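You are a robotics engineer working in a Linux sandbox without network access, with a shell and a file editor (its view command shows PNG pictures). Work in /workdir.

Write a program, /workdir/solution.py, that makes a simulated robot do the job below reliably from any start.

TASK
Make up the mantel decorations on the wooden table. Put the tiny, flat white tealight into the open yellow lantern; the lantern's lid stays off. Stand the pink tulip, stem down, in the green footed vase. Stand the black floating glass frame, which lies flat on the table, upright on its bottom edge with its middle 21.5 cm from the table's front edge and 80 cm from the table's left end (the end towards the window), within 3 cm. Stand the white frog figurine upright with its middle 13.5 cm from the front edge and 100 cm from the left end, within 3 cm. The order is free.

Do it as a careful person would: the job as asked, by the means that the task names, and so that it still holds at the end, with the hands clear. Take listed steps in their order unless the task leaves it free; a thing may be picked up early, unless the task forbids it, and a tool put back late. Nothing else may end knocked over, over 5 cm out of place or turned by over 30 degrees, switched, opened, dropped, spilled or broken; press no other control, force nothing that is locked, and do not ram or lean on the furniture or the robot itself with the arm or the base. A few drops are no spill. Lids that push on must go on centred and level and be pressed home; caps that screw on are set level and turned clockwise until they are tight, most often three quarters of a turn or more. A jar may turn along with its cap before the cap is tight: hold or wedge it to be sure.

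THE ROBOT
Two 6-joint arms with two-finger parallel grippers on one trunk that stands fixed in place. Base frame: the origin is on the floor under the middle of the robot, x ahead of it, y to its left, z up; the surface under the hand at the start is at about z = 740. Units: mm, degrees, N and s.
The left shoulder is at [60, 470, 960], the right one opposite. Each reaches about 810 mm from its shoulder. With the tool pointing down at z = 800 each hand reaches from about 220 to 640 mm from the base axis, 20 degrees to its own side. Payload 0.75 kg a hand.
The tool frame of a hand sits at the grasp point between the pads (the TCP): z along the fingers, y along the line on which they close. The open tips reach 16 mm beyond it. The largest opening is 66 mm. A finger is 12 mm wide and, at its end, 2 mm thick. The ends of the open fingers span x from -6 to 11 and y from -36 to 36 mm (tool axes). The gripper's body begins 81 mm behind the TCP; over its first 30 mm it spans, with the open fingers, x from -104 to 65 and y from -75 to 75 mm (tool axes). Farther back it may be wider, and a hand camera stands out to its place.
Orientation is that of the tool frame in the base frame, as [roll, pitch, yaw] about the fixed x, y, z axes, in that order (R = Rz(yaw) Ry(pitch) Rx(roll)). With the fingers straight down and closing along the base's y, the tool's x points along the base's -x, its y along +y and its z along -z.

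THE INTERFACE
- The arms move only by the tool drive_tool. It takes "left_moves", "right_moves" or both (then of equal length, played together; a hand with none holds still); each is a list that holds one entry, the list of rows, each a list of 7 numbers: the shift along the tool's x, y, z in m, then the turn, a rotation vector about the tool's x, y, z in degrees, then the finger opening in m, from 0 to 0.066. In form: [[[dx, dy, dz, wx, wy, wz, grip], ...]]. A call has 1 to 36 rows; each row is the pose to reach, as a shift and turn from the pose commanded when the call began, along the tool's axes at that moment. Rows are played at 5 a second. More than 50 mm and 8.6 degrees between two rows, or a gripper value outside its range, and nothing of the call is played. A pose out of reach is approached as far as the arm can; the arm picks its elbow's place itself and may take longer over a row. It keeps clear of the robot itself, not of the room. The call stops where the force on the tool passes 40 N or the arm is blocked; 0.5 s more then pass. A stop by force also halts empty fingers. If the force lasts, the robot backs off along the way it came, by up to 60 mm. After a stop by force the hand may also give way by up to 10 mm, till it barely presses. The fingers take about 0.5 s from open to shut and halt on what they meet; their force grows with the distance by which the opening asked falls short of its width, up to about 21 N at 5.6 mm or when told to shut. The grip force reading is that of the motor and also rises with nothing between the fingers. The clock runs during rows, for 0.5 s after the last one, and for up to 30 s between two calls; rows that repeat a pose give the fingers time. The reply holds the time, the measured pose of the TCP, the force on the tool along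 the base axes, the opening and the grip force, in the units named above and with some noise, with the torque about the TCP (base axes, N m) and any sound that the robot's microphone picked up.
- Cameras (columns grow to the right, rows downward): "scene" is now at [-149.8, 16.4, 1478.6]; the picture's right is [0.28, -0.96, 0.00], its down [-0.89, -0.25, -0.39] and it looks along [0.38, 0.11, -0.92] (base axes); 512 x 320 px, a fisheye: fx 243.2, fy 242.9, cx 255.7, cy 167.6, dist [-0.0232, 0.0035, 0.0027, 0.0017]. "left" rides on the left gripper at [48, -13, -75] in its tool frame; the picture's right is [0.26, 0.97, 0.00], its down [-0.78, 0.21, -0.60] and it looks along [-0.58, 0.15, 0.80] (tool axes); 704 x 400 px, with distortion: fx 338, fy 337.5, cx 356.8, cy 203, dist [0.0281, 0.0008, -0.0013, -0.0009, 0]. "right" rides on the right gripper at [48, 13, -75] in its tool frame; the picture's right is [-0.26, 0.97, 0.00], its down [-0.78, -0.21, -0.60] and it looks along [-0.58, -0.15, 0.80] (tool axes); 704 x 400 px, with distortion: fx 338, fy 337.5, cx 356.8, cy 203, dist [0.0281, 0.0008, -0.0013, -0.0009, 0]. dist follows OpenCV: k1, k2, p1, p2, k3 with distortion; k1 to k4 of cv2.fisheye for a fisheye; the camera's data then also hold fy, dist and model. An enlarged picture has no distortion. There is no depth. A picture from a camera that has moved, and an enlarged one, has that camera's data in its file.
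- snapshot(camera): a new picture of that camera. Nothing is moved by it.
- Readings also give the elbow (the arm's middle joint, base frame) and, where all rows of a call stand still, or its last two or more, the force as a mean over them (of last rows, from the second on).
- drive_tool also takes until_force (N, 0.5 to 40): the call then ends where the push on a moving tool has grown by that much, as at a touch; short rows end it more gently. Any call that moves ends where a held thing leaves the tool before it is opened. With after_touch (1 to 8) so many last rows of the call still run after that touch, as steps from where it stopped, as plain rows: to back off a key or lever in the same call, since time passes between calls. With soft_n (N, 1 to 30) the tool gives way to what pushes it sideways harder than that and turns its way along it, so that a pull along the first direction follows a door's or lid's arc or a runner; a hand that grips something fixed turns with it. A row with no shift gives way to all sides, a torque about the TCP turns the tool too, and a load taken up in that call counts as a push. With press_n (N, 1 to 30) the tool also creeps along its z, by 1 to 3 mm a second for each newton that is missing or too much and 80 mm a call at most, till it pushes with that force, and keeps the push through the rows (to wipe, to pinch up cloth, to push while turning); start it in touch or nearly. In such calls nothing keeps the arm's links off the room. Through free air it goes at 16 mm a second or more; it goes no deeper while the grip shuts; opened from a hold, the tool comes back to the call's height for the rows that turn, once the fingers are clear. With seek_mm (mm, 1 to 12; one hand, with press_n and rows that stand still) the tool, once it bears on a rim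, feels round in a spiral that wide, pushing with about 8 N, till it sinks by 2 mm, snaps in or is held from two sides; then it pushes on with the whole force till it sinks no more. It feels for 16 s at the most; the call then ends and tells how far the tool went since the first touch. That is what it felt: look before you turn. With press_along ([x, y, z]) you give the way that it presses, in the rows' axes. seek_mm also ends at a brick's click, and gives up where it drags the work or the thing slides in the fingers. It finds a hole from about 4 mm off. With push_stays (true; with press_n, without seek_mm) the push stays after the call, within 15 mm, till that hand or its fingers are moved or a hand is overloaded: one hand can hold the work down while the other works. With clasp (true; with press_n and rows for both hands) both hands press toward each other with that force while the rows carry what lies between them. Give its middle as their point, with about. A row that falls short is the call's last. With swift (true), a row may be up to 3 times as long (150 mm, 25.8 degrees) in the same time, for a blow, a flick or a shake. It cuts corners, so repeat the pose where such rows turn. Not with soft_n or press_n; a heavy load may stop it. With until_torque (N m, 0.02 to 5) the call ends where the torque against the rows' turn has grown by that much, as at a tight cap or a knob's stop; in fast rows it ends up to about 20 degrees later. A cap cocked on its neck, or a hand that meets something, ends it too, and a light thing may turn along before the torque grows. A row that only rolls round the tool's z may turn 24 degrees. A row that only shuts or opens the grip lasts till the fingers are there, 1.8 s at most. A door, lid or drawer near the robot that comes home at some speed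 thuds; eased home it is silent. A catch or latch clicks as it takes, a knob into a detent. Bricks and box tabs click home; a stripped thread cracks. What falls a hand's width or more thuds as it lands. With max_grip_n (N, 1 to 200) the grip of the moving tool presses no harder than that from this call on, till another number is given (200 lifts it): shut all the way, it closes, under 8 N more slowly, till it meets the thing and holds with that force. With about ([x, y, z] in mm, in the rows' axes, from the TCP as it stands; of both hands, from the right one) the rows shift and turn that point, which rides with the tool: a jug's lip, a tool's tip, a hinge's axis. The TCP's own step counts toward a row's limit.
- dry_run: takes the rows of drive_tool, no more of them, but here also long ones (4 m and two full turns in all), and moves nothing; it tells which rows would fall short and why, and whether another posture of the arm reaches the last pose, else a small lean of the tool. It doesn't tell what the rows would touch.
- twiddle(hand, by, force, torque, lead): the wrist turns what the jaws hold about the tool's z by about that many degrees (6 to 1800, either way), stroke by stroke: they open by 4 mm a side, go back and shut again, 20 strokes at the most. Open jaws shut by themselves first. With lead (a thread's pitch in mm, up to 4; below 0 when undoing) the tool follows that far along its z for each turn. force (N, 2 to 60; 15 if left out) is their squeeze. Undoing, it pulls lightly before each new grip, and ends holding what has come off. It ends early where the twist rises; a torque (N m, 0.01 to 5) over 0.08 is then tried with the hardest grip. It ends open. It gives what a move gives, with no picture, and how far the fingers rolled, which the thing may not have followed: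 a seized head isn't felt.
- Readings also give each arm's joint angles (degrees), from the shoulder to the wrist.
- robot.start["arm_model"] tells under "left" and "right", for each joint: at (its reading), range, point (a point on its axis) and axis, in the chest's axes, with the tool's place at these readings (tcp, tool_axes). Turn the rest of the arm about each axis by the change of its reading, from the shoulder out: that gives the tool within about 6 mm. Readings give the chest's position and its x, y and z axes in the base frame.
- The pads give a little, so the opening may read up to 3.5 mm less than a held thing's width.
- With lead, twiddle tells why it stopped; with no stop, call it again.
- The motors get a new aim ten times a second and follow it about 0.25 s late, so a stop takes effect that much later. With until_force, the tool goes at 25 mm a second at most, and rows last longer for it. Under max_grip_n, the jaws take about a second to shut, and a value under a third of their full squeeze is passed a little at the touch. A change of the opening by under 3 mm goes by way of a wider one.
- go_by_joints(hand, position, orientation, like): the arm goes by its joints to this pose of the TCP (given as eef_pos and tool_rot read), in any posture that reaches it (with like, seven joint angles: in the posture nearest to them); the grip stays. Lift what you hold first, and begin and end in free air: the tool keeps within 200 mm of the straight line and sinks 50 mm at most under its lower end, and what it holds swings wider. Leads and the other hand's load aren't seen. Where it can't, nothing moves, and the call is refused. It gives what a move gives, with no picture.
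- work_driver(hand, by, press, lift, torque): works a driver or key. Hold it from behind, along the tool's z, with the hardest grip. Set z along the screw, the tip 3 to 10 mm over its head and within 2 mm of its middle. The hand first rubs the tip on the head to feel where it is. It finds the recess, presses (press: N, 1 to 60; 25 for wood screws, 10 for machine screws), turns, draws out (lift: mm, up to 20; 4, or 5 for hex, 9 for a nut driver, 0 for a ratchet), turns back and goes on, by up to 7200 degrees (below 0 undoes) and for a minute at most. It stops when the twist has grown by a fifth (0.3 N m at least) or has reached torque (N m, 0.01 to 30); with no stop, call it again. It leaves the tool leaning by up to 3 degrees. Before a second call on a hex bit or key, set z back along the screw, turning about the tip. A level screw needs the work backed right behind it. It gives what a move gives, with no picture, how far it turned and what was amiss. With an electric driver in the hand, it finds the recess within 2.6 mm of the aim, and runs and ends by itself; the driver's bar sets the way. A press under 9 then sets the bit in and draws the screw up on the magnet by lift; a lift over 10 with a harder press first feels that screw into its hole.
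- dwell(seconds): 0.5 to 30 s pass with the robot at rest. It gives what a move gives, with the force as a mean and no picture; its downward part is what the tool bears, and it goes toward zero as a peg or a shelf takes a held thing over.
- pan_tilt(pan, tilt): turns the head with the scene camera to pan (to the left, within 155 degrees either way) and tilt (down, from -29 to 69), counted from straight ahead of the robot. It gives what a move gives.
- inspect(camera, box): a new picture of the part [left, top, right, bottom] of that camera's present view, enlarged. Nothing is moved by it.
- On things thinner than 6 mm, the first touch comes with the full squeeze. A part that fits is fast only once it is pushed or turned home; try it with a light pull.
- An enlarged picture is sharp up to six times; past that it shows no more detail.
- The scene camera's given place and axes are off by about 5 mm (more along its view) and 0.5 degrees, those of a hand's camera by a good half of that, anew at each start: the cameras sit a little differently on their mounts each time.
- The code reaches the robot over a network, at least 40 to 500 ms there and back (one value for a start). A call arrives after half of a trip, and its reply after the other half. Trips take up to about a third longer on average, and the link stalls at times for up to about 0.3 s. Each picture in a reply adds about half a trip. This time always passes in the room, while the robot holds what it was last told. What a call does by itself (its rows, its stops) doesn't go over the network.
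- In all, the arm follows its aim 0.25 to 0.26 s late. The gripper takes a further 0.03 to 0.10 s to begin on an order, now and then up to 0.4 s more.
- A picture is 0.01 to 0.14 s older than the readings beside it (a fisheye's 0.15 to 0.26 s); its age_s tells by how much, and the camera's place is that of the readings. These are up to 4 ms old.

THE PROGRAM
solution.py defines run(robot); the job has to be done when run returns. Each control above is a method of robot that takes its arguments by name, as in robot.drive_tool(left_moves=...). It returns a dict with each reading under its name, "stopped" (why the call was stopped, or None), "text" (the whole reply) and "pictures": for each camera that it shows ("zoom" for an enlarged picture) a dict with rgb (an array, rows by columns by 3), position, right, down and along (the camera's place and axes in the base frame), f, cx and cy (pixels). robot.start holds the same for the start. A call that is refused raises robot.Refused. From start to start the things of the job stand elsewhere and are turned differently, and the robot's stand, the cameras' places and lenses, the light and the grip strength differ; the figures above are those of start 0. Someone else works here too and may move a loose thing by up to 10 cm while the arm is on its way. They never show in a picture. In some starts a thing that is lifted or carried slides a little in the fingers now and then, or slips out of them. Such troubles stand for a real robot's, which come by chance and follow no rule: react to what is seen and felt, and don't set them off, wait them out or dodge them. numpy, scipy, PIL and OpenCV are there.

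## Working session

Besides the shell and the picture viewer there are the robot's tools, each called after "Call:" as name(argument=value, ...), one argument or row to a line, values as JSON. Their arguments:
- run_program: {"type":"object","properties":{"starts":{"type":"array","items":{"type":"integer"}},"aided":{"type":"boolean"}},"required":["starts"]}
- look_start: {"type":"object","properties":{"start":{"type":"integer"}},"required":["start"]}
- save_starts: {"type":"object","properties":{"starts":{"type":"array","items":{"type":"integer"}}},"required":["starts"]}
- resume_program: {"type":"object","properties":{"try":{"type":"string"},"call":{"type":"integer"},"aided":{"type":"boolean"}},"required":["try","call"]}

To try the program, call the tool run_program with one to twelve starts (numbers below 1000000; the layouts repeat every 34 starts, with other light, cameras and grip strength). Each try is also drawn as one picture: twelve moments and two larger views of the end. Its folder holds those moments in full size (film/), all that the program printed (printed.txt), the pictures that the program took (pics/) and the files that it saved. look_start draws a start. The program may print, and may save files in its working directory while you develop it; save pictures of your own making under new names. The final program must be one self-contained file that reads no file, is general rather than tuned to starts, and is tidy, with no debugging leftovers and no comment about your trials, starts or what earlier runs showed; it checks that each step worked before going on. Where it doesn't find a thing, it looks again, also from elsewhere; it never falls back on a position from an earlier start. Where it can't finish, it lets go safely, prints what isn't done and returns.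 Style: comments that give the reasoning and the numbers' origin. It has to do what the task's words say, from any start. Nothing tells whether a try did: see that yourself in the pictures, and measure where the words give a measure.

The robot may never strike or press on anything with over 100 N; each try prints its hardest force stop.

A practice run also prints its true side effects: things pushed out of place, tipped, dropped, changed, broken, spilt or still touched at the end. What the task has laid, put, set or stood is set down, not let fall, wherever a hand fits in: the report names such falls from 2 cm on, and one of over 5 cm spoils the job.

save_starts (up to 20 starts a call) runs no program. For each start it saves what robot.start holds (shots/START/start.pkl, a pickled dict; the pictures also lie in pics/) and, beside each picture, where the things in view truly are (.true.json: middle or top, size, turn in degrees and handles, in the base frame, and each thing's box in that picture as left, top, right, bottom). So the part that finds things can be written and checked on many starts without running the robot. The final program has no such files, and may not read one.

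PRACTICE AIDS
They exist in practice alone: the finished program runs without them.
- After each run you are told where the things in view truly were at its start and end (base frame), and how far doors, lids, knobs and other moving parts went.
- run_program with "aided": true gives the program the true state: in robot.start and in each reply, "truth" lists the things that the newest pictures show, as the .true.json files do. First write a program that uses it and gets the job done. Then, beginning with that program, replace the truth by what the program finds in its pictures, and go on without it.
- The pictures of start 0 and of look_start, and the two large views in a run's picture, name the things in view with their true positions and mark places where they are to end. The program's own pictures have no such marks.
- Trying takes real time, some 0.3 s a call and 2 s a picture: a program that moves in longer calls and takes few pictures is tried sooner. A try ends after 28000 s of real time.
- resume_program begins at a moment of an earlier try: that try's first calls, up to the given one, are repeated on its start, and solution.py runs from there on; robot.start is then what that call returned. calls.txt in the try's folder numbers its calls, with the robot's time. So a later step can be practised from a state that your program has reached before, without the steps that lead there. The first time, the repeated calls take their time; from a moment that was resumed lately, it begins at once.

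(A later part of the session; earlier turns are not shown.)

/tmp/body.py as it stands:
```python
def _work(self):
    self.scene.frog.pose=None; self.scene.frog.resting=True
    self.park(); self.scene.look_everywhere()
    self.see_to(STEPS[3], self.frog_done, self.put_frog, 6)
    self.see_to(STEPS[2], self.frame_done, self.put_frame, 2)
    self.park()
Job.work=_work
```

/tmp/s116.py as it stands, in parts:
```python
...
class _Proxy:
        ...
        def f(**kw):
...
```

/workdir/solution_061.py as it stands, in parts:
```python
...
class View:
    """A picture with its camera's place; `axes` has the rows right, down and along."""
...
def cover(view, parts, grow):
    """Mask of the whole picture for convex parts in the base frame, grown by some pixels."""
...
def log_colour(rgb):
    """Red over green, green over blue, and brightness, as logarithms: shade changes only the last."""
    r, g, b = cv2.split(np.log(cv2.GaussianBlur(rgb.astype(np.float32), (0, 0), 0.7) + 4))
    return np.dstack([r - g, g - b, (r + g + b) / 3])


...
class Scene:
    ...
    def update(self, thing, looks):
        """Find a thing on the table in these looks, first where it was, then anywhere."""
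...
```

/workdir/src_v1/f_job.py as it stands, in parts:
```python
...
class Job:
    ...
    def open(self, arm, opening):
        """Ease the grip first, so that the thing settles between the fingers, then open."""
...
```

```bash
cd /workdir && cat src/d_room.py src/e_plans.py
```

```text
# ---------------------------------------------------------------- planning

ROOMY = 18.0      # a gap that needs no bettering: the hand strays by a few mm when it goes slowly
TIGHT = 3.0       # the least gap that is accepted
OPEN_AIR = 45.0   # from this gap on, the hand may swing and go fast
STEP = 16.0       # between the poses of a way that are checked
STRAY = np.array([100.0, 100.0, 0.0])   # how far someone else may move a thing
LIFT = np.array([0, -1.0, 0, 0, 0, 0])  # a degree at the shoulder, up and back: some 8 mm at the hand
FINGER_SKIN = np.unique(np.concatenate([skin(part, 11) for part in FINGER]).round(), axis=0)
GRIPPER_SKIN = np.concatenate([skin(part, 18) for part in GRIPPER])


class Way(NamedTuple):
    """A way between a pose of the tool and open air."""

    pose: Pose
    path: list   # joint angles, from the pose outwards in steps of STEP
    gap: float
    merit: float


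class Mover:
    """Plans for one arm, with its fingers at an opening and perhaps a load held with some grasp."""

    def __init__(self, scene, side, opening, spared=(), load=None, grasp=None):
        """Fingers and load may touch the table; the `spared` things too, but only the load if there is one."""
        self.scene, self.side, self.spared, self.load = scene, side, spared, load
        self.shunned = []   # obstacles besides the scene's things
        self.body = np.concatenate([GRIPPER_SKIN, *both_fingers(FINGER_SKIN, opening)])
        self.first_free = 10 + len(self.body) if load else 0   # of the points in `gaps`
        if load:   # where it touches something already, the points next to those keep it from going on
            points = load.shape.points[::3]
            clear = scene.room(load.pose.apply(points), load) > TIGHT + 2
            self.body = np.concatenate([self.body, grasp.local(points[clear])])

    def gaps(self, q):
        """The least distances (mm, up to 60) of arm and load: to what they must not touch, and to all."""
        elbow, wrist, tcp, axes = chain(self.side, q)
        links = elbow + np.outer(np.arange(10) / 9, wrist - elbow)
        points = np.concatenate([links, Pose(tcp, axes).apply(self.body)])
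        radii = np.r_[[LINK_RADIUS] * 10, np.zeros(len(self.body))]
        heights = points[:, 2] - radii - TABLE_Z
        hard, soft = [60.0, heights[:10 + len(GRIPPER_SKIN)].min()], [heights.min()]
        for thing in self.scene.known() + self.shunned:
            near = np.flatnonzero(lengths(points - thing.pose.position) - radii < thing.shape.reach + 60)
            if len(near) and thing is not self.load:
                gap = thing.shape.distance(thing.pose.local(points[near])) - radii[near]
                soft.append(gap.min())
                hard.append(gap[near < self.first_free].min(initial=60) if thing in self.spared else gap.min())
        on_table = self.scene.table.local(points) * [1, -1, 1]
        extent = np.array([(min(column) - 100, max(column) + 100) for column in on_table[::8].T.tolist()]).T
        for low, high in KEEP_OUT_CORNERS:
            if np.all(low < extent[1]) and np.all(high > extent[0]):
                hard.append((to_box(on_table, low, high) - radii).min())
        # The robot itself: upper arm, forearm, both pedestals and the head's mast. Its own parts
        # move together, so half the gap will do. It guards the pedestals up to a radius of 114 mm
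        # (says dry_run) and its plate, both by its readings, which are up to 10 mm off there.
        posts = np.array([shoulder("left"), shoulder("right"), (-170, 0, 1500)])
        gap = to_segments(points[10:][self.body[:, 2] > -135][::2], np.array([elbow, elbow, *posts]),
                          np.array([shoulder(self.side), wrist, *posts * [1, 1, 0]]))[0]
        hard.append(2 * (gap.min(1) - [60, 40, 122, 122, 90]).min())
        hard.append((to_box(points, *PLATE) - radii).min() - 10)
        # Up to 35 degrees from where the arm has balked it counts as tight, so that a retry differs.
        wary = [TIGHT + 1 + 0.4 * np.abs(q - balk).max() for balk in self.scene.arms[self.side].balks]
        return min(hard + wary), min(hard + soft)

    def out_from(self, q, direction):
        """The way from the joint angles q towards open air, as far as the arm reaches.

        Fingers that straddle a thing, or point down, first draw back along themselves.
        """
        start = pose = Pose(*forward(self.side, q))
        drawing = start.axes[2, 2] < -0.7 or self.spared and not self.load
        path, gap, free = [q], 60.0, self.gaps(q)[1]
        while free < OPEN_AIR and len(path) < 28:
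            pose = backed_off(pose, STEP) if drawing and len(path) == 1 else pose.shifted(direction * STEP)
            step = straight(self.side, path[-1], *pose)
            if step is None:
                break
            here, then = self.gaps(step[-1])
            if 0.75 * OPEN_AIR < then < free + 1:   # what is still near, such as the arm itself, stays so
                break
            path.append(step[-1])
            gap, free = min(gap, here), then
        return Way(start, path, gap, min(gap, ROOMY) - (OPEN_AIR - min(free, OPEN_AIR)) / 3)

    def best_out(self, q, directions=None, enough=ROOMY):
        """Of the ways out, the best: upwards, back along the fingers, or up and towards the robot."""
        tcp, axes = forward(self.side, q)
        homewards = unit((shoulder(self.side) - tcp) * [1, 1, 0])
        best = None
        for direction in directions or (UP, -axes[:, 2], unit(UP - [0.3, 0, 0]), unit(UP + 0.4 * homewards)):
            way = self.out_from(q, direction)
            if best is None or way.merit > best.merit + 0.5:
                best = way
            if best.merit >= enough - 0.5:
                break
        return best

    def to_the_top(self, path):
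        """A path continued upwards, while that is free, till no thing can be moved into the hand's way."""
        if self.load is self.scene.frog:   # heavy and smooth: a fall is the greater risk
            return path
        zones = [(thing.points().min(0) - STRAY, thing.points().max(0) + STRAY)
                 for thing in self.scene.known() if thing is not self.load]
        while True:
            q, pose = path[-1], Pose(*forward(self.side, path[-1]))
            if all(to_box(pose.apply(self.body), *zone).min() >= ROOMY for zone in zones):
                return path
            # Where straight up would near a stop or straighten the wrist, the shoulder lifts the arm as it is.
            step = straight(self.side, q, *pose.shifted(STEP * UP))
            q = step[-1] if step and posture_cost(step[-1]) < posture_cost(q) + 0.25 else q + 2 * LIFT
            if self.gaps(q)[1] < 30 or q[1] < JOINT_RANGE[1, 0] + 14:
                return path
            path = [*path, q]

    def best_way(self, options, directions=None):
        """The best way to any of the (tool pose, cost in mm of gap) on offer; None if all are too tight."""
        ranked = []
        for pose, cost in options:
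            q = inverse(self.side, *pose, PARK)
            if q is not None:
                gap = min(self.gaps(q)[0], ROOMY)
                if gap >= TIGHT:
                    ranked.append((gap, cost + posture_cost(q), q))
        best = None
        for gap, cost, q in sorted(ranked, key=lambda entry: entry[1] - entry[0]):
            if best is not None and gap - cost <= best.merit:
                break
            way = self.best_out(q, directions, gap)
            way = way._replace(gap=min(way.gap, gap), merit=min(way.merit, gap) - cost)
            if (best is None or way.merit > best.merit) and min(way.gap, self.gaps(way.path[-1])[1]) >= TIGHT:
                best = way
        return best and best._replace(path=self.to_the_top(best.path))

    def trace(self, q, poses):
        """The joint path from q straight through some tool poses, and its least gap; or None."""
        path = [q]
        for pose in poses:
            step = straight(self.side, path[-1], *pose)
            if step is None:
                return None
            path += step
        return path, min(self.gaps(q)[0] for q in path[1:])

    def route(self, start, goal):
        """A joint path through open air: direct, with the arm raised, or by a detour."""
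        need = min(28.0, self.gaps(start)[1] - 2, self.gaps(goal)[1] - 2)
        rng = np.random.default_rng(0)
        detours = [[start + a * LIFT, goal + b * LIFT] for a, b in
                   ((0, 0), (10, 0), (0, 10), (10, 10), (25, 10), (10, 25), (25, 25))]
        detours += [[start + a * LIFT, PARK, goal + a * LIFT] for a in (0, 10, 25)]
        detours += [[start + a * LIFT, (start + goal) / 2 + 15 * LIFT + rng.normal(0, 25, 6), goal + b * LIFT]
                    for a, b in rng.choice([0, 10, 25], (200, 2))]
        for detour in detours:
            stops = [start, *np.clip(detour, JOINT_RANGE[:, 0] + 5, JOINT_RANGE[:, 1] - 5), goal]
            path = [q for a, b in zip(stops, stops[1:]) for q in joint_line(a, b, 2.0)]
            if all(self.gaps(q)[1] >= need for q in path[4::5] + path):
                return path
        raise Trouble(f"the {self.side} arm finds no free route")


def backed_off(pose, distance):
    return pose.shifted(-distance * pose.axes[:, 2])


def posture_cost(q):
    """In mm of gap: for a twisted wrist, a joint near its stop, and a straight elbow or wrist."""
    to_stop = np.minimum(q - JOINT_RANGE[:, 0], JOINT_RANGE[:, 1] - q).min()
    return (0.012 * np.abs(q[3:] - [0, 50, 0]).sum() + 0.5 * max(0, 14 - to_stop)
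            + 0.2 * max(0, 55 - q[2]) + 0.3 * max(0, 20 - abs(q[4])))


# The task's places: mm from the front edge and from the left end.
FRAME_PLACE = (215, 800)
FROG_PLACE = (135, 1000)
BLOOM_OPENING = 44.0   # 7 mm on each side of the bloom
LEG_OPENING = 36.0     # and of the frog's knee


class NoRoom(Trouble):
    """No grasp leaves the hand enough room."""


class Pick(NamedTuple):
    """How to take a thing up."""

    side: str
    grasp: Pose      # of the tool, in the thing's frame
    opening: float   # to come in with
    way: Way
    merit: float


def sides_by_nearness(point):
    return sorted(MIRROR, key=lambda side: norm(shoulder(side) - point))


def choose_pick(scene, thing, opening, grasp_sets, placing, hope=ROOMY - 2):
    """The pick with the most room both for taking a thing and for what follows.

    `grasp_sets` holds (cost, grasps); the grasps of a set are alike for what follows.
    placing(pick) gives the merit of that, which is `hope` at best, or None.
    """
    best = None
    for rank, side in enumerate(sides_by_nearness(thing.pose.position)):
        mover = Mover(scene, side, opening, [thing])
        for cost, grasps in sorted(grasp_sets, key=lambda entry: entry[0]):
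            cost += 4 * rank
            if best is not None and ROOMY - 2 + hope - cost <= best.merit:
                break
            way = mover.best_way([(thing.pose @ grasp, 0) for grasp in grasps])
            if way is None or best is not None and way.merit + hope - cost <= best.merit:
                continue
            pick = Pick(side, thing.pose.inverse() @ way.pose, opening, way, way.merit - cost)
            merit = placing(pick)
            if merit is not None and (best is None or pick.merit + merit > best.merit):
                best = pick._replace(merit=pick.merit + merit)
    if best is None:
        raise NoRoom(f"no hand has room to take the {thing.name} to its place")
    return best


def cramped(scene, planner):
    """Whether a pick would leave less than 7 mm: the hand and the things are each known to 3 mm."""
    try:
        return planner(scene).way.gap < 7
    except NoRoom:
        return True


def pinch(tips, axes):
    """The tool's pose with its fingertips' middle at a point."""
    return Pose(np.asarray(tips, float) - FINGERTIP * axes[:, 2], axes)


def corner_dip(lean):
    """How far a leaning fingertip's corner reaches past its middle; it is 10 to 12 mm wide."""
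    return 6 * abs(np.sin(np.radians(lean)))


def hiding(scene, tool):
    """The cost, up to 5 mm of gap, of a hand that reaches in from the head's side and so hides its load."""
    return 20 * max(0, unit(tool.axes[:2, 2]) @ unit((tool.position - scene.eyes.whole.position)[:2]) - 0.75)


def tealight_grasps(lean):
    """With the tips 3 mm off the table."""
    return [pinch(UP * (3 + corner_dip(lean)), rot_z(yaw) @ rot_y(lean) @ DOWN) for yaw in range(0, 360, 15)]


def tealight_pick(scene):
    """From above. A lean at the pick is the lean at the lantern."""
    grasp_sets = [(0.12 * abs(lean), tealight_grasps(lean)) for lean in (0, 10, -10, 20, -20, 30, -30)]

    def placing(pick):
        way = tealight_drop(scene, pick.side, pick.grasp)
        return way and way.merit

    return choose_pick(scene, scene.tealight, 56, grasp_sets, placing)


def tealight_drop(scene, side, grasp):
    """The hand does not fit into the lantern: the tealight is let go level, as far in as leaves the fingers room."""
    rim = scene.lantern.pose.position + UP * LANTERN.height
    options = [(Pose(rim - UP * depth, rot_z(spin)) @ grasp, 0.45 * (25 - depth))
               for depth in (25, 15, 5) for spin in range(0, 360, 15)]
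    return Mover(scene, side, 2 * TEALIGHT.radius + 6, (), scene.tealight, grasp).best_way(options)


def tulip_pick(scene):
    """By the bloom: the stem below the leaves goes deep into the vase, and between them fingers catch.

    The tips go as far past the bloom's middle as the table allows, 11 mm at the most.
    """
    tulip = scene.tulip
    level = rot_z(heading(tulip.pose.axes[:, 0]))
    grasp_sets = []
    for along, lean, roll, flip in product((0, -7), (0, 10, -10, 20, -20, 30), (0, 8, -8, 15, -15), (0, 180)):
        pose = pinch(tulip.pose.apply([along, 0, 0]), level @ rot_x(roll) @ rot_y(-lean) @ rot_z(flip) @ DOWN)
        lowest = min(pose.apply(finger)[:, 2].min() for finger in both_fingers(FINGER[0], BLOOM_OPENING))
        past = min(11, (lowest - TABLE_Z - 1.5) / -pose.axes[2, 2])
        if past > 5.5:
            grasp_sets.append((0.1 * abs(lean) + 0.25 * abs(roll) - 0.3 * along,
                               [tulip.pose.inverse() @ backed_off(pose, -past)]))

    def placing(pick):
        if pick.side != sides_by_nearness(scene.vase.pose.position)[0]:   # the other hand is to watch
            return None
        way = tulip_insertion(scene, pick.side, pick.grasp)
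        return way and way.merit

    return choose_pick(scene, tulip, BLOOM_OPENING, grasp_sets, placing)


def off_the_bloom(tool):
    """Back, then up: the tulip may lean after the fingers, and a sideways push on it would lever the vase over.

    Fingers that point upwards come level on the way, or the wrist would meet its stop.
    """
    back, along = backed_off(tool, 70), tool.axes[:, 2]
    return [back, back.shifted(70 * UP).turned(turn(np.cross(UP, along) * max(0, 90 - angle_between(along, UP))))]


def tulip_insertion(scene, side, grasp):
    """Straight down till the stem's end is 2 mm over the vase's floor, the leaves centred in the neck."""
    floor = scene.vase.pose.position + UP * (VASE_FLOOR + 2)
    upright = Pose(np.array([0, 5, -STEM_END[0]]), rot_y(-90))
    releaser = Mover(scene, side, WIDE, [scene.tulip])
    options = []
    for spin in range(0, 360, 10):
        pose = Pose(floor, rot_z(spin)) @ upright @ grasp
        q = inverse(side, *pose, PARK)
        back = None if q is None else releaser.trace(q, off_the_bloom(pose))
        if back is not None and back[1] >= TIGHT:
            options.append((pose, max(0, ROOMY - back[1]) + hiding(scene, pose)))
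    return Mover(scene, side, 30, [scene.vase], scene.tulip, grasp).best_way(options, [UP])


def laying(scene, thing, side, grasp, opening, spots):
    """The way down to the best of some (pose on the table, cost) for a held thing."""
    options = [(pose @ grasp, cost + hiding(scene, pose @ grasp) * (thing is scene.frog)) for pose, cost in spots]
    return Mover(scene, side, opening, (), thing, grasp).best_way(options)


def pick_to_lay(scene, thing, opening, grasp_sets, spots):
    def placing(pick):
        way = laying(scene, thing, pick.side, pick.grasp, opening, spots)
        return way and way.merit

    return choose_pick(scene, thing, opening, grasp_sets, placing)


def anywhere(scene, thing, start):
    """Poses all over the free front of the table, for a thing that lies as at `start`."""
    lying = start.shifted(-at_height(start.position, TABLE_Z))
    yaws = [0] if thing.shape.is_round else range(0, 360, 30)
    poses = [Pose(scene.on_table(depth, from_left), rot_z(yaw)) @ lying
             for depth, from_left, yaw in product(range(40, 281, 40), range(100, 1400, 50), yaws)]
    return [pose for pose in poses if abs(scene.table.local(pose.apply(thing.shape.points))[:, 0] - 150).max() < 130]


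def berths(scene, thing, start, side, grasps, poses=None):
    """Spots (pose, cost) where a thing that comes from `start` leaves room to spare for one of some grasps."""
    taker = Mover(scene, side, WIDE, [thing])
    spots = []
    for pose in anywhere(scene, thing, start) if poses is None else poses:
        if scene.room(pose.apply(thing.shape.points[::8]), thing).min() < ROOMY:
            continue
        postures = [inverse(side, *pose @ grasp, PARK) for grasp in grasps]
        room = max((min(taker.gaps(q)[0], 30) - posture_cost(q) for q in postures if q is not None), default=0)
        if room > 10:
            spots.append((pose, (30 - room) / 2 + 0.02 * norm(pose.position - start.position)))
    return sorted(spots, key=lambda spot: spot[1])[:80]


def tealight_berths(scene, start):
    return berths(scene, scene.tealight, start, sides_by_nearness(scene.lantern.pose.position)[0],
                  tealight_grasps(0)[::3])


def tealight_side_pick(scene):
    """With the hand leaning far over, to fetch the tealight from between taller things."""
    grasp_sets = [(0.1 * abs(lean), tealight_grasps(lean)) for lean in (40, -40, 50, -50, 60, -60)]
    return pick_to_lay(scene, scene.tealight, 50, grasp_sets, tealight_berths(scene, scene.tealight.pose))


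def tulip_berths(scene, start):
    level = Pose(start.position + 4 * UP, rot_z(heading(start.axes[:, 0])))
    grasps = [start.inverse() @ level @ Pose(np.zeros(3), rot_z(flip) @ DOWN) for flip in (0, 180)]
    return berths(scene, scene.tulip, start, sides_by_nearness(scene.vase.pose.position)[0], grasps)


def stem_pick(scene):
    """By the bare stem, to lay the tulip elsewhere. It lies so low that the tips go to the table."""
    tulip = scene.tulip
    level = rot_z(heading(tulip.pose.axes[:, 0]))
    grasp_sets = []
    for along in (-150, -170, -190, -210):   # the nearer to the bloom, the better it is balanced
        spot = tulip.pose.apply([along, np.interp(along, *np.array(STEM).T[:2]), 0])
        for lean in (0, 15, -15, 30, 45):
            tips = at_height(spot, TABLE_Z + corner_dip(lean))
            grasp_sets.append((0.1 * abs(lean) + 0.08 * (-150 - along),
                               [tulip.pose.inverse() @ pinch(tips, level @ rot_y(-lean) @ rot_z(flip) @ DOWN)
                                for flip in (0, 180)]))
    return pick_to_lay(scene, tulip, 26, grasp_sets, tulip_berths(scene, tulip.pose))


def rail_grasps(rail, lean, aside=0):
    """A rail, by its angle from the top one, is pinched from the face's side with one fingertip 2 mm off the glass."""
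    tips = (aside, FRAME.HALF[int(rail % 180 == 0)] - FRAME.RAIL / 2, FRAME.GLASS + 2 + corner_dip(lean))
    return [Pose(np.zeros(3), rot_z(rail)) @ pinch(tips, rot_y(lean) @ rot_z(flip) @ DOWN) for flip in (0, 180)]


def frame_pick(scene):
    grasp_sets = [(0.1 * abs(lean) + 0.15 * abs(aside), [grasp])
                  for lean, aside in product(range(-30, 31, 10), (0, 25, -25)) for grasp in rail_grasps(0, lean, aside)]
    return pick_to_carry(scene, scene.frame, 40, grasp_sets, frame_carry)


def frame_pull_pick(scene):
    """By any rail, to pull the lying frame to where its top rail can be taken."""
    grasp_sets = [(0.1 * abs(lean), rail_grasps(rail, lean))
                  for rail, lean in product((0, 90, 180, 270), (0, 20, -20))]
    return pick_to_carry(scene, scene.frame, 40, grasp_sets, frame_pull)


class Carry(NamedTuple):
    """A low way for a held thing to just above its place, where it is to end, and the merit."""

    path: list
    goal: Pose
    merit: float


def best_carry(scene, side, thing, grasp, width, q, options):
    """The best of (the thing's poses on its way, its goal, cost)."""
    holder, releaser = Mover(scene, side, width, (), thing, grasp), Mover(scene, side, WIDE, [thing])
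    best, hope = None, min(holder.gaps(q)[0], ROOMY) - 3
    for poses, goal, cost in sorted(options, key=lambda option: option[2]):
        if best is not None and hope - cost <= best.merit:
            break
        there = holder.trace(q, [pose @ grasp for pose in poses])
        if there is None or there[1] < TIGHT:
            continue
        away = releaser.trace(there[0][-1], [goal @ grasp, backed_off(goal @ grasp, 50)])
        if away is not None and away[1] >= TIGHT:
            merit = min(there[1], away[1], ROOMY) - cost - max(posture_cost(q) for q in there[0][::3])
            if best is None or merit > best.merit:
                best = Carry(there[0], goal, merit)
    return best


def pick_to_carry(scene, thing, opening, grasp_sets, planner):
    def placing(pick):
        carry = planner(scene, pick.side, pick.grasp, pick.way.path[0], thing.pose)
        return carry and carry.merit

    room = np.clip(scene.room(thing.points(), thing).min(), TIGHT, ROOMY)   # no low way has more than its start
    return choose_pick(scene, thing, opening, grasp_sets, placing, room - 2)


def frame_pull(scene, side, grasp, q, start):
    """Straight away from the frame's middle, so that it trails behind the fingers, and not over the table's edge."""
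    outwards = start.axes @ unit(grasp.position * [1, 1, 0])
    poses = [start.shifted(outwards * pull) for pull in range(20, 161, 10)]
    spots = berths(scene, scene.frame, start, side, rail_grasps(0, 0) + rail_grasps(0, 20),
                   [pose for pose in poses if scene.table.local(pose.position)[0] > FRAME.HALF[1] + 10])
    return best_carry(scene, side, scene.frame, grasp, FRAME.RAIL, q, [([pose], pose, cost) for pose, cost in spots])


def frame_carry(scene, side, grasp, q, start):
    """Raise the frame about its bottom edge, then take it to its place 6 mm above the table.

    Held by one rail, the frame can hang but not stick out level, so its bottom edge stays on
    the table up to 60 degrees. It slides along its own length only: a sideways drag would turn
    it in the fingers. Sliding keeps the wrist, which ends 22 cm before it, clear of the robot;
    it goes with the cosine, so that the hand never has to reach farther than at the grasp.
    """
    place = scene.on_table(*FRAME_PLACE)
    across, top = start.axes[:, 0], start.axes[:, 1]
    edge = start.apply(-FRAME.HALF * [0, 1, 1])
    ahead = np.cross(UP, across)
    raised = angle_between(ahead, top)
    wanted = float(np.clip((place - edge) @ ahead + FRAME.HALF[2], 0, 200)) * (raised < 60)
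    options = []
    for slide in {wanted, wanted * 0.6, wanted * 0.3}:
        rise = [start.turned(turn(across * (90 - raised) * t), edge)
                .shifted(ahead * slide * (1 - np.cos(t * np.pi / 2)) + UP * 6 * np.clip(3 * t - 2, 0, 1))
                for t in np.arange(1, 10) / 9]
        for swing in (0, 15, -15, 30, -30):
            goal = Pose(place, scene.table.axes @ rot_z(swing)) @ FRAME.STANDING
            for height, cost in ((6, 0), (130, 8)):   # the second passes over the frog
                over = [pose.shifted(UP * (TABLE_Z + FRAME.HALF[1] + height - pose.position[2]))
                        for pose in (rise[-1], goal)]
                options.append((rise + over + [goal.shifted(UP * 6)], goal,
                                cost + 0.25 * abs(swing) + 0.03 * (wanted - slide)))
    return best_carry(scene, side, scene.frame, grasp, FRAME.RAIL, q, options)


def frog_spots(scene):
    """At its place, best facing the front and with room behind it in case it falls.

    It leans forwards by 3 degrees, which is the middle of the range that it settles from.
    """
    place = scene.on_table(*FROG_PLACE) + 2 * UP
    behind = skin(box((40, 130), (-50, 60), (25, 25)), 25)
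    poses = {yaw: Pose(place, scene.table.axes @ rot_z(yaw) @ rot_y(-3)) for yaw in range(-180, 180, 15)}
    return [(pose, 0.04 * abs(yaw) + 0.2 * max(0, 25 - scene.room(pose.apply(behind), scene.frog).min()))
            for yaw, pose in poses.items()]


def low_carry(spots):
    """A planner that keeps the frog low over the table where the way is free, so that a slip does no harm."""
    def plan(scene, side, grasp, q, start):
        options = [([start.shifted(UP * height), goal.shifted(UP * height), goal.shifted(UP * 15)], goal,
                    cost + 0.08 * (height - 15)) for (goal, cost), height in product(spots, (15, 60, 130, 260))]
        return best_carry(scene, side, scene.frog, grasp, 40, q, options)

    return plan


def frog_pick(scene):
    """By the round head, which is over its centre of mass; best from above, and from the face to the back."""
    grasp_sets = [(0.15 * abs(lean) + min(0.2 * abs(twist), 5),
                   [Pose(FROG_HEAD, rot_z(twist) @ rot_x(lean) @ rot_z(flip) @ DOWN)])
                  for lean in range(-60, 61, 15) for twist in (0, 20, -20, 90, 55, -55) for flip in (90, -90)]
    return pick_to_carry(scene, scene.frog, WIDE, grasp_sets, low_carry(frog_spots(scene)[::2]))


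def lying_frog_grasps(pose, lean, twist=0):
    """By the sides of the head. The hand leans towards the crown, by what it will point down once that is up."""
    crownwards = Pose(pose.apply(FROG_HEAD), rot_z(heading(pose.axes[:, 2]) + twist))
    return [pose.inverse() @ crownwards @ Pose(np.zeros(3), rot_y(lean) @ rot_z(flip) @ DOWN) for flip in (0, 180)]


def frog_raising_pick(scene):
    grasp_sets = [(rank + 0.25 * abs(twist), [grasp]) for rank, lean in enumerate((45, 30, 60, 15, 0))
                  for twist in (0, 15, -15) for grasp in lying_frog_grasps(scene.frog.pose, lean, twist)]
    return pick_to_lay(scene, scene.frog, WIDE, grasp_sets, frog_spots(scene))


def frog_berths(scene, start):
    """Where there is room to stand it up. A turn costs, as the hand has to make it close to the table."""
    spots = berths(scene, scene.frog, start, sides_by_nearness(start.position)[0], lying_frog_grasps(start, 15))
    return [(pose, cost + 0.03 * norm(turn_vector(pose.axes @ start.axes.T))) for pose, cost in spots][:30]


def frog_leg_pick(scene):
    """By a leg that lies higher than the belly, to pull the frog out of a tight spot."""
    pose = scene.frog.pose
    spots = [spot for spot in pose.apply(FROG_LEGS) if spot[2] > pose.apply(FROG_BELLY)[2]]
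    fingers = np.concatenate(both_fingers(FINGER_SKIN, LEG_OPENING))
    grasp_sets = []
    for spot, twist, lean, roll in product(spots, range(0, 360, 45), range(-45, 46, 15), range(-30, 31, 15)):
        tool = pinch(spot, rot_z(heading(pose.axes[:, 2]) + 90 + twist) @ rot_x(roll) @ rot_y(lean) @ DOWN)
        grasp = pose.inverse() @ backed_off(tool, -9)
        if FROG.distance(grasp.apply(fingers)).min() > 1.5:
            grasp_sets.append((0.1 * abs(lean) + 0.2 * abs(roll) + 5 * bool(twist % 180), [grasp]))
    return pick_to_carry(scene, scene.frog, LEG_OPENING, grasp_sets, low_carry(frog_berths(scene, pose)))


def viewpoint(scene, side, eye, point):
    """The way to where the hand camera is at `eye` and sees a point.

    It sees from 5 to 66 degrees off the fingers, and past their tips from 35 degrees on.
    """
    sight = point - eye
    aim = rot_z(heading(sight)) @ rot_y(angle_between(sight, UP))
    options = [(Pose(eye, aim @ rot_z(roll) @ rot_y(off)) @ Pose(-HAND_CAMERA), 0.1 * (48 - off))
               for off in (48, 30, 15) for roll in range(0, 360, 30)]
    return Mover(scene, side, WIDE).best_way(options, [UP])
```

```bash
cd /workdir && grep -n "TABLE_TOP\|CLEAR_TOP" src/*.py; ls runs/061_start250/pics | head -70 | tr '\n' ' '; cat runs/061_start250/pics/046_right.json; ls runs | tail -70 | tr '\n' ' '; ls shots | tr '\n' ' '; cat dev/wrap.py; cat dev/resume.py; df -h /workdir
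```

```text
src/b_shapes.py:167:TABLE_TOP = skin(box((300, 800), (-950, 650), (TABLE_Z, TABLE_Z)), 100)   # roughly, for any stand of the robot
src/b_shapes.py:184:CLEAR_TOP = skin(box((0, 330), (-1750, 0), (0, 0)), 60)   # the front of the table, from its front left corner
src/c_seeing.py:60:        wooden = (abs(red - 0.2) < 0.14) & (abs(blue - 0.25) < 0.13) & cover(view, [TABLE_TOP], 0) & ~self.robot
src/c_seeing.py:435:            maps["white"] *= cover(view, [self.table.apply(CLEAR_TOP)], 0)
000_left.json 000_left.png 000_right.json 000_right.png 000_scene.json 000_scene.png 007_scene.json 007_scene.png 008_zoom.json 008_zoom.png 009_zoom.json 009_zoom.png 010_zoom.json 010_zoom.png 011_zoom.json 011_zoom.png 012_zoom.json 012_zoom.png 013_zoom.json 013_zoom.png 014_zoom.json 014_zoom.png 015_zoom.json 015_zoom.png 016_zoom.json 016_zoom.png 018_zoom.json 018_zoom.png 019_zoom.json 019_zoom.png 022_left.json 022_left.png 025_left.json 025_left.png 028_left.json 028_left.png 031_left.json 031_left.png 034_left.json 034_left.png 037_left.json 037_left.png 041_left.json 041_left.png 046_right.json 046_right.png 049_right.json 049_right.png 052_right.json 052_right.png 055_right.json 055_right.png 058_right.json 058_right.png 061_right.json 061_right.png 065_right.json 065_right.png 069_zoom.json 069_zoom.png 070_zoom.json 070_zoom.png 071_zoom.json 071_zoom.png 072_zoom.json 072_zoom.png 073_zoom.json 073_zoom.png 075_zoom.json 075_zoom.png {"position": [253.5, -468.8, 1072.7], "right": [0.2445, 0.9696, -0.0044], "down": [0.7758, -0.1929, 0.6008], "along": [0.5817, -0.1503, -0.7994], "f": 338.0, "cx": 356.8, "cy": 203.0, "fy": 337.5, "dist": [0.0281, 0.0008, -0.0013, -0.0009, 0], "model": "radial", "age_s": 0.081}040_start217 040_start218 040_start219 040_start220 040_start221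 040_start222 040_start223 040_start224 040_start225 041_start217 041_start220 042_start217 042_start219 043_start226 043_start227 043_start228 043_start229 043_start230 043_start231 043_start232 043_start233 043_start234 043_start235 043_start236 043_start237 044_start227 044_start228 044_start233 044_start235 045_start233 046_start233 047_start233 048_start233 049_start228 050_start228 051_start233 052_start228 053_start227 054_start235 055_start238 055_start239 055_start240 055_start241 055_start242 055_start243 055_start244 055_start245 055_start246 055_start247 055_start248 055_start249 056_start243 057_start243 058_start243 059_start243 060_start243 061_start250 061_start251 061_start252 061_start253 061_start254 061_start255 061_start256 061_start257 061_start258 061_start259 061_start260 061_start261 062_start257 063_start250 0 1 10 11 12 13 14 15 16 17 18 19 2 20 21 22 23 24 25 26 27 28 29 3 30 31 32 33 34 35 36 37 38 39 4 5 6 7 8 9 

# ===== development wrapper
import time as _time, pickle as _pk, traceback as _tb
np.set_printoptions(linewidth=200,suppress=True,precision=1)
_S={'truth':{}, 't':0, 'n':0, 'calls':0, 'ind':0}
_LOG=open('log.txt','w')
_NAMES={'tealight':'tealight','lantern':'ceramic lantern','vase':'footed vase','tulip':'silk tulip','frame':'floating frame','frog':'frog figurine'}
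class _Proxy:
    def __init__(s,r): s._r=r
    def __getattr__(s,k):
        v=getattr(s._r,k)
        if k in('start','Refused'): return v
        def f(**kw):
            o=v(**kw); _S['t']=o.get('time',_S['t']); _S['calls']+=1
            if o.get('stopped'): _log('STOPPED',k,o['stopped'])
            for line in o.get('text','').split('\n'):
                if any(w in line.lower() for w in('sound','thud','heard','click')): _log('SOUND',line[:150])
            for t in o.get('truth') or []:
                if t['name']=='floating frame' and t['centre'][0]>575 and t['centre'][2]==854 and t['yaw']==78: continue
                old=_S['truth'].get(t['name']); _S['truth'][t['name']]=t
                if old and t['name'] in _NAMES.values() and 'centre' in t and (norm(np.subtract(old['centre'],t['centre']))>2.5 or abs(old['tilt']-t['tilt'])>2) and not (_S.get('job') and _S['job'].hold and _NAMES[_S['job'].hold.thing.name]==t['name']):
                    _log('   truth',t['name'],old['centre'],'->',t['centre'],'yaw',t['yaw'],'tilt',t['tilt'])
            return o
        return f
def _log(*a): print('%5.0f #%d'%(_S['t'],_S['calls']),' '*_S['ind'],*a,flush=True,file=_LOG)
def _mid(th):
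    if th.name=='frog': return th.pose.apply([0,0,49.5])
    if th.name=='tulip': return th.pose.apply([-105,-1,0])
    return th.pose.position
def _err(th):
    t=_S['truth'].get(_NAMES.get(th.name))
    if th.pose is None: return 'NONE'
    return _mid(th)[:2]-t['centre'][:2] if t else _mid(th)[:2]
def _patch():
    rd=Arm._read
    def _read(a,reply): rd(a,reply); a.force=np.array(reply[a.side+"_wrist_force"],float)
    Arm._read=_read
    def trace(cls,name,fmt=lambda r:r,args=lambda *a:''):
        f=getattr(cls,name) if isinstance(cls,type) else globals()[name]
        def g(*a,**k):
            t0=_time.time(); _S['ind']+=1
            try: r=f(*a,**k)
            except Trouble as e: _S['ind']-=1; _log(name,'TROUBLE',e); raise
            _S['ind']-=1; _log(name,args(*a),'->',fmt(r),'(%.0fs)'%(_time.time()-t0)); return r
        if isinstance(cls,type): setattr(cls,name,g)
        else: globals()[name]=g
    way=lambda w: w and 'gap %.0f tilt %.0f n%d q%s'%(w.gap,angle_between(w.pose.axes[:,2],-UP),len(w.path),np.round(w.path[0]).astype(int).tolist())
    for n in('tealight_done','tulip_done','frame_done','frog_done','put_tealight','put_tulip','put_frame','put_frog','recover','set_down','stand_frog','look_at_tulip','look_at_frog'): trace(Job,n)
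    trace(Job,'come_in',args=lambda s,a,m,w,t,*r:f'{t.name} {way(w)} miss {a.tcp-w.pose.position} F {a.force}')
    trace(Job,'take',lambda h:f'{h.arm.side} w {h.width:.1f} grasp {h.grasp.position}')
    trace(Job,'release',args=lambda *a:str([_S['truth'].get('frog figurine',{}).get(k) for k in ('centre','tilt')]));
    sg=Arm.set_grip
    def set_grip(a,o,squeeze=200):
        t0=_S['truth'].get('frog figurine',{}); r=sg(a,o,squeeze); t=_S['truth'].get('frog figurine',{})
        if t and norm(a.tcp-t['centre'])<70 and (o or squeeze<200): _log('   grip %.0f/%d'%(o,squeeze),'frog',t0.get('centre'),t0.get('tilt'),'->',t['centre'],t['tilt'],'z %.1f'%a.tcp[2])
        return r
    Arm.set_grip=set_grip
    1; trace(Job,'look_down',lambda r:r is not None)
    trace(Scene,'held_tulip',lambda p:p and f'mid {p.apply([-105,-1,0])} tilt {angle_between(p.axes[:,0],UP):.0f}',lambda s,l:f'was {_mid(s.tulip)} true {[_S["truth"].get("silk tulip",{}).get(k) for k in ("centre","tilt")]}')
    trace(Scene,'held_frog',lambda p:p and 'back %.1f side %.1f c %s'%(np.degrees(np.arctan2(-p.axes[2,0],p.axes[2,2])),np.degrees(p.axes[2,1]),p.apply([0,0,49.5])),lambda s,l:f'true {[_S["truth"].get("frog figurine",{}).get(k) for k in ("centre","tilt")]}')
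    up=Scene.update; pend=[]
    def update(s,th,looks):
        before=th.pose; up(s,th,looks); e=_err(th)
        moved=0 if before is None or th.pose is None else norm(th.pose.position-before.position)
        if th.name!='lid' and (isinstance(e,str) or (_S['truth'] and norm(e-_S.setdefault('e'+th.name,e))>3.5) or moved>4 or before is None) or th.name=='lid' and moved>6: _log('   upd',th.name,'seen' if th.seen else 'hidden','err' if _S['truth'] else 'at',e,'moved %.0f'%moved,'' if th.pose is None else 'yaw %.0f'%heading(th.pose.axes[:,0]))
    Scene.update=update
    lk=Scene._look
    def look(s,cam,view,parts):
        _S['n']+=1
        d=dict(view.__dict__); d['rgb']=cv2.imencode('.png',view.rgb)[1]
        _pk.dump(dict(cam=cam,view=d,parts=parts,wood=s.wood.get(cam),truth=dict(_S['truth']),things={t.name:(t.pose and tuple(t.pose),t.resting) for t in s.things},table=tuple(s.table) if hasattr(s,'table') else None,arms={k:(a.q,a.width) for k,a in s.arms.items()},cal=(s.eyes.error,{k:(a.zero,a.mount,a.drift,a.grip) for k,a in s.arms.items()}),woods=s.wood),open('look_%04d.pkl'%_S['calls'],'wb'))
        return lk(s,cam,view,parts)
    Scene._look=look
    fo=Arm.follow
    def follow(a,path,*r,**k):
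        fo(a,path,*r,**k); e=a.q-path[-1]
        if abs(e).max()>2.5 or norm(a.force)>26: _log('   follow miss',a.side,e,'F',a.force,'q',np.round(a.q))
        h=_S.get('job') and _S['job'].hold
        if h and h.arm is a:
            t=_S['truth'].get(_NAMES[h.thing.name])
            if t:
                l=a.pose.local(t['centre']); o=_S.get('held')
                if o is None or o[0] is not h or norm(l-o[1])>3: _log('   held',h.thing.name,'in tool',l,'tilt',t['tilt'],'w',a.width,'z',round(a.tcp[2])); _S['held']=(h,l)
    Arm.follow=follow
    ca=Eyes.calibrate
    def cal(s):
        r=ca(s); _log('calib rms %.2f n%d'%(r,len(s.sightings)),s.error,[(a.zero,a.mount[:3]) for a in s.arms.values()]); return r
    Eyes.calibrate=cal
    ji=Job.__init__
    def jinit(s,e): ji(s,e); _S['job']=s
    Job.__init__=jinit
    si=Scene.__init__
    def init(s,e):
        si(s,e); t=_S['truth'].get('framing table'); _log('table',s.table.position[:2],'%.2f'%heading(s.table.axes[:,0]),'true',t and np.array(t['top'][:2])+[-320,900])
    Scene.__init__=init
_run=run
def run(robot):
    _patch(); t0=_time.time()
    try: _run(_Proxy(robot))
    except Exception: print(_tb.format_exc())
    _log('real %.0f'%(_time.time()-t0)); _LOG.close()
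# usage: resume.py RUN LOOK [body.py] : builds a solution.py that takes over the state saved with that look
import sys,pickle,re,glob,numpy as np
run,n=sys.argv[1],int(sys.argv[2])
d=pickle.load(open(f'/workdir/runs/{run}/look_{n:04d}.pkl','rb'))
if 'cal' not in d:
    line=open(f'/workdir/runs/{run}/log.txt').readline(); v=[float(x) for x in re.findall(r'-?\d+\.\d*',line[line.index('['):])]
    d['cal']=(np.array(v[:6]),{k:(np.array(v[6+9*i:12+9*i]),np.r_[v[12+9*i:15+9*i],0,0,0],np.zeros(6),min(66,round(d['arms'][k][1]))) for i,k in enumerate(('left','right'))}); d['woods']={}
st={k:d[k] for k in('cal','woods','things','table','truth')}
src=''.join(open(f).read() for f in sorted(glob.glob('/workdir/src/*.py')))+open('/workdir/dev/wrap.py').read()
src+=f'''
_ST=_pk.loads({pickle.dumps(st)!r})
class _NoPan:
    def __init__(s,r): s._r=r
    def __getattr__(s,k): return (lambda **kw:None) if k=='pan_tilt' else getattr(s._r,k)
def get_ready(robot):
    if 'left_joint angles' not in robot.start: robot._r.start=robot.dwell(seconds=0.5)
    arms={{s:Arm(robot,s) for s in MIRROR}}
    for k,a in arms.items(): a.zero,a.mount,a.drift,a.grip=_ST['cal'][1][k]; a.anchor()
    e=Eyes(_NoPan(robot),arms); e.error=_ST['cal'][0]; e.whole.position,e.whole.axes=place_head_view(e.whole,e.error); e.tiles=[e.whole]
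    return e
find_table=lambda *a:Pose(*_ST['table'])
_si=Scene.__init__
def _init(s,e):
    _si(s,e); s.wood.update(_ST['woods'])
    for t in s.things: p,t.resting=_ST['things'][t.name]; t.pose=p and Pose(*p)
Scene.__init__=_init
'''
if len(sys.argv)>3: src+=open(sys.argv[3]).read()
open('/workdir/solution.py','w').write(src)
Filesystem      Size  Used Avail Use% Mounted on
/dev/vda        252G  6.6G   75G   9% /
```

```bash
cd /workdir && cat > /tmp/gate3.py <<'E'
import sys, glob, re, os, json, pickle
import numpy as np, cv2
sys.path.insert(0,'/workdir')
import solution_061 as S
np.set_printoptions(precision=2,suppress=True,linewidth=200)
def view(f):
    d=json.load(open(f[:-4]+'.json')); d['rgb']=np.ascontiguousarray(cv2.imread(f)[:,:,::-1]); return S.View(d)
def mode(v):
    c=S.log_colour(v.rgb); m=S.cover(v,[S.TABLE_TOP],0)&(c[...,2]>4.3)
    c=c[m]
    if len(c)<20000: return None
    w=np.median(c,0)
    for _ in range(4): w=np.median(c[(abs(c-w)[:,:2]<0.12).all(1)],0)
    return w
seen={}
for run in sorted(glob.glob('runs/0*_start*')):
    st=run.split('_')[1]
    if st in seen: continue
    out=[]
    for cam,sl in (('left',slice(1,4)),('right',slice(1,4)),('zoom',slice(6,11))):
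        fs=sorted(glob.glob(run+'/pics/*_%s.png'%cam))[sl]
        ws=[w for w in (mode(view(f)) for f in fs) if w is not None]
        if len(ws)<2: break
        out.append(np.median(ws,0))
    if len(out)==3: seen[st]=np.array(out)
A=np.array(list(seen.values())); print(len(A))
for k,cam in enumerate(('left','right','scene')):
    print(cam,'mean',A[:,k].mean(0),'sd',A[:,k].std(0).round(3),'min',A[:,k].min(0),'max',A[:,k].max(0))
print('red',np.sort(A[:,:,0].ravel())[[0,1,2,3,4,5,-6,-5,-4,-3,-2,-1]]); print('blue',np.sort(A[:,:,1].ravel())[[0,1,2,3,4,5,-6,-5,-4,-3,-2,-1]])
for st,r in seen.items():
    if (r[:,0]>0.28).any() or (r[:,0]<0.11).any() or (r[:,1]>0.3).any() or (r[:,1]<0.16).any(): print(st, r[:,:2].ravel())
E
timeout 550 python3 /tmp/gate3.py
```

```text
28
left mean [0.19 0.22 5.1 ] sd [0.02 0.02 0.06] min [0.15 0.17 4.93] max [0.24 0.25 5.26]
right mean [0.19 0.23 5.01] sd [0.04 0.03 0.09] min [0.13 0.18 4.85] max [0.35 0.33 5.25]
scene mean [0.2  0.23 5.04] sd [0.02 0.02 0.06] min [0.17 0.21 4.8 ] max [0.24 0.27 5.16]
red [0.13 0.14 0.15 0.15 0.15 0.16 0.23 0.23 0.24 0.24 0.24 0.35]
blue [0.17 0.18 0.18 0.19 0.2  0.2  0.25 0.26 0.27 0.27 0.27 0.33]
start250 [0.16 0.2  0.35 0.33 0.24 0.26]
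```

Call:
save_starts(
  starts=[1000,1001,1002,1003,1004,1005,1006,1007,1008,1009,1010,1011,1012,1013,1014,1015,1016,1017,1018,1019],
)

```text
shots/1000: start.pkl, pics/000_scene.true.json, pics/000_right.true.json, pics/000_left.true.json
shots/1001: start.pkl, pics/000_scene.true.json, pics/000_right.true.json, pics/000_left.true.json
shots/1002: start.pkl, pics/000_scene.true.json, pics/000_right.true.json, pics/000_left.true.json
shots/1003: start.pkl, pics/000_scene.true.json, pics/000_right.true.json, pics/000_left.true.json
shots/1004: start.pkl, pics/000_scene.true.json, pics/000_right.true.json, pics/000_left.true.json
shots/1005: start.pkl, pics/000_scene.true.json, pics/000_right.true.json, pics/000_left.true.json
shots/1006: start.pkl, pics/000_scene.true.json, pics/000_right.true.json, pics/000_left.true.json
shots/1007: start.pkl, pics/000_scene.true.json, pics/000_right.true.json, pics/000_left.true.json
shots/1008: start.pkl, pics/000_scene.true.json, pics/000_right.true.json, pics/000_left.true.json
shots/1009: start.pkl, pics/000_scene.true.json, pics/000_right.true.json, pics/000_left.true.json
shots/1010: start.pkl, pics/000_scene.true.json, pics/000_right.true.json, pics/000_left.true.json
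shots/1011: start.pkl, pics/000_scene.true.json, pics/000_right.true.json, pics/000_left.true.json
shots/1012: start.pkl, pics/000_scene.true.json, pics/000_right.true.json, pics/000_left.true.json
shots/1013: start.pkl, pics/000_scene.true.json, pics/000_right.true.json, pics/000_left.true.json
shots/1014: start.pkl, pics/000_scene.true.json, pics/000_right.true.json, pics/000_left.true.json
shots/1015: start.pkl, pics/000_scene.true.json, pics/000_right.true.json, pics/000_left.true.json
shots/1016: start.pkl, pics/000_scene.true.json, pics/000_right.true.json, pics/000_left.true.json
shots/1017: start.pkl, pics/000_scene.true.json, pics/000_right.true.json, pics/000_left.true.json
shots/1018: start.pkl, pics/000_scene.true.json, pics/000_right.true.json, pics/000_left.true.json
shots/1019: start.pkl, pics/000_scene.true.json, pics/000_right.true.json, pics/000_left.true.json
```

```bash
cd /workdir; ls shots/0 shots/0/pics; ls runs | wc -l; ls runs/020_* | head
```

```text
shots/0:
pics
start.pkl

shots/0/pics:
000_left.json
000_left.png
000_left.true.json
000_right.json
000_right.png
000_right.true.json
000_scene.json
000_scene.png
000_scene.true.json
165
runs/020_start104:
calls.txt
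film.png
log.txt
look_0051.pkl
look_0061.pkl
look_0062.pkl
look_0063.pkl
look_0066.pkl
look_0067.pkl
```

```bash
cd /workdir && cat > /tmp/gate4.py <<'E'
import sys, glob, re, os, json, pickle
import numpy as np, cv2
sys.path.insert(0,'/workdir')
import solution_061 as S
np.set_printoptions(precision=2,suppress=True,linewidth=200)
def view(f):
    d=json.load(open(f[:-4]+'.json')); d['rgb']=np.ascontiguousarray(cv2.imread(f)[:,:,::-1]); return S.View(d)
def mode(v,n=8000):
    c=S.log_colour(v.rgb); m=S.cover(v,[S.TABLE_TOP],0)&(c[...,2]>4.3)
    c=c[m]
    if len(c)<n: return None
    w=np.median(c,0)
    for _ in range(4): w=np.median(c[(abs(c-w)[:,:2]<0.12).all(1)],0)
    return w
res={}
for d in sorted(glob.glob('shots/*')):
    for cam in ('left','right','scene'):
        w=mode(view(f'{d}/pics/000_{cam}.png'))
        if w is not None: res[d,cam]=w
for run in sorted(glob.glob('runs/0*_start*')):
    st=run.split('_')[1]
    got={}
    for f in sorted(glob.glob(run+'/look_*'))[:30]:
        d=pickle.load(open(f,'rb'))
        if (st,d['cam']) in res or len(got.get(d['cam'],[]))>=3: continue
        v=S.View.__new__(S.View); v.__dict__.update(d['view']); v.rgb=cv2.imdecode(v.rgb,1)
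        w=mode(v,20000)
        if w is not None: got.setdefault(d['cam'],[]).append(w)
    for cam,ws in got.items(): res[st,cam]=np.median(ws,0)
A=np.array(list(res.values())); print(len(A),A.mean(0),A.std(0).round(3))
for k,w in res.items():
    if abs(w[0]-0.195)>0.06 or abs(w[1]-0.225)>0.06: print(k,w)
E
timeout 550 python3 /tmp/gate4.py
```

```text
327 [0.19 0.22 5.04] [0.03 0.03 0.1 ]
('shots/1006', 'right') [0.11 0.18 5.06]
('shots/1009', 'right') [0.06 0.17 5.1 ]
('shots/1011', 'right') [0.18 0.13 5.15]
('shots/1011', 'scene') [0.13 0.17 5.11]
('shots/1013', 'left') [0.16 0.16 5.08]
('shots/1015', 'right') [0.13 0.19 5.16]
('shots/12', 'left') [0.16 0.15 5.16]
('shots/14', 'scene') [0.12 0.18 5.15]
('shots/16', 'scene') [0.1  0.18 5.01]
('shots/23', 'left') [0.16 0.16 5.25]
('shots/3', 'left') [0.16 0.16 5.  ]
('shots/30', 'left') [0.28 0.24 5.1 ]
('shots/34', 'scene') [0.1  0.23 5.39]
('shots/35', 'left') [0.13 0.17 5.13]
('shots/9', 'left') [0.14 0.16 5.15]
('start106', 'left') [0.13 0.18 5.04]
('start115', 'scene') [0.31 0.3  5.05]
('start116', 'right') [0.13 0.19 4.97]
('start127', 'scene') [0.13 0.19 5.01]
('start129', 'left') [0.21 0.16 5.12]
('start148', 'scene') [0.12 0.18 5.08]
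('start150', 'left') [0.12 0.18 5.04]
('start204', 'scene') [0.19 0.31 5.05]
('start211', 'scene') [0.13 0.18 5.03]
('start212', 'scene') [0.13 0.21 5.19]
('start243', 'right') [0.13 0.18 5.02]
```

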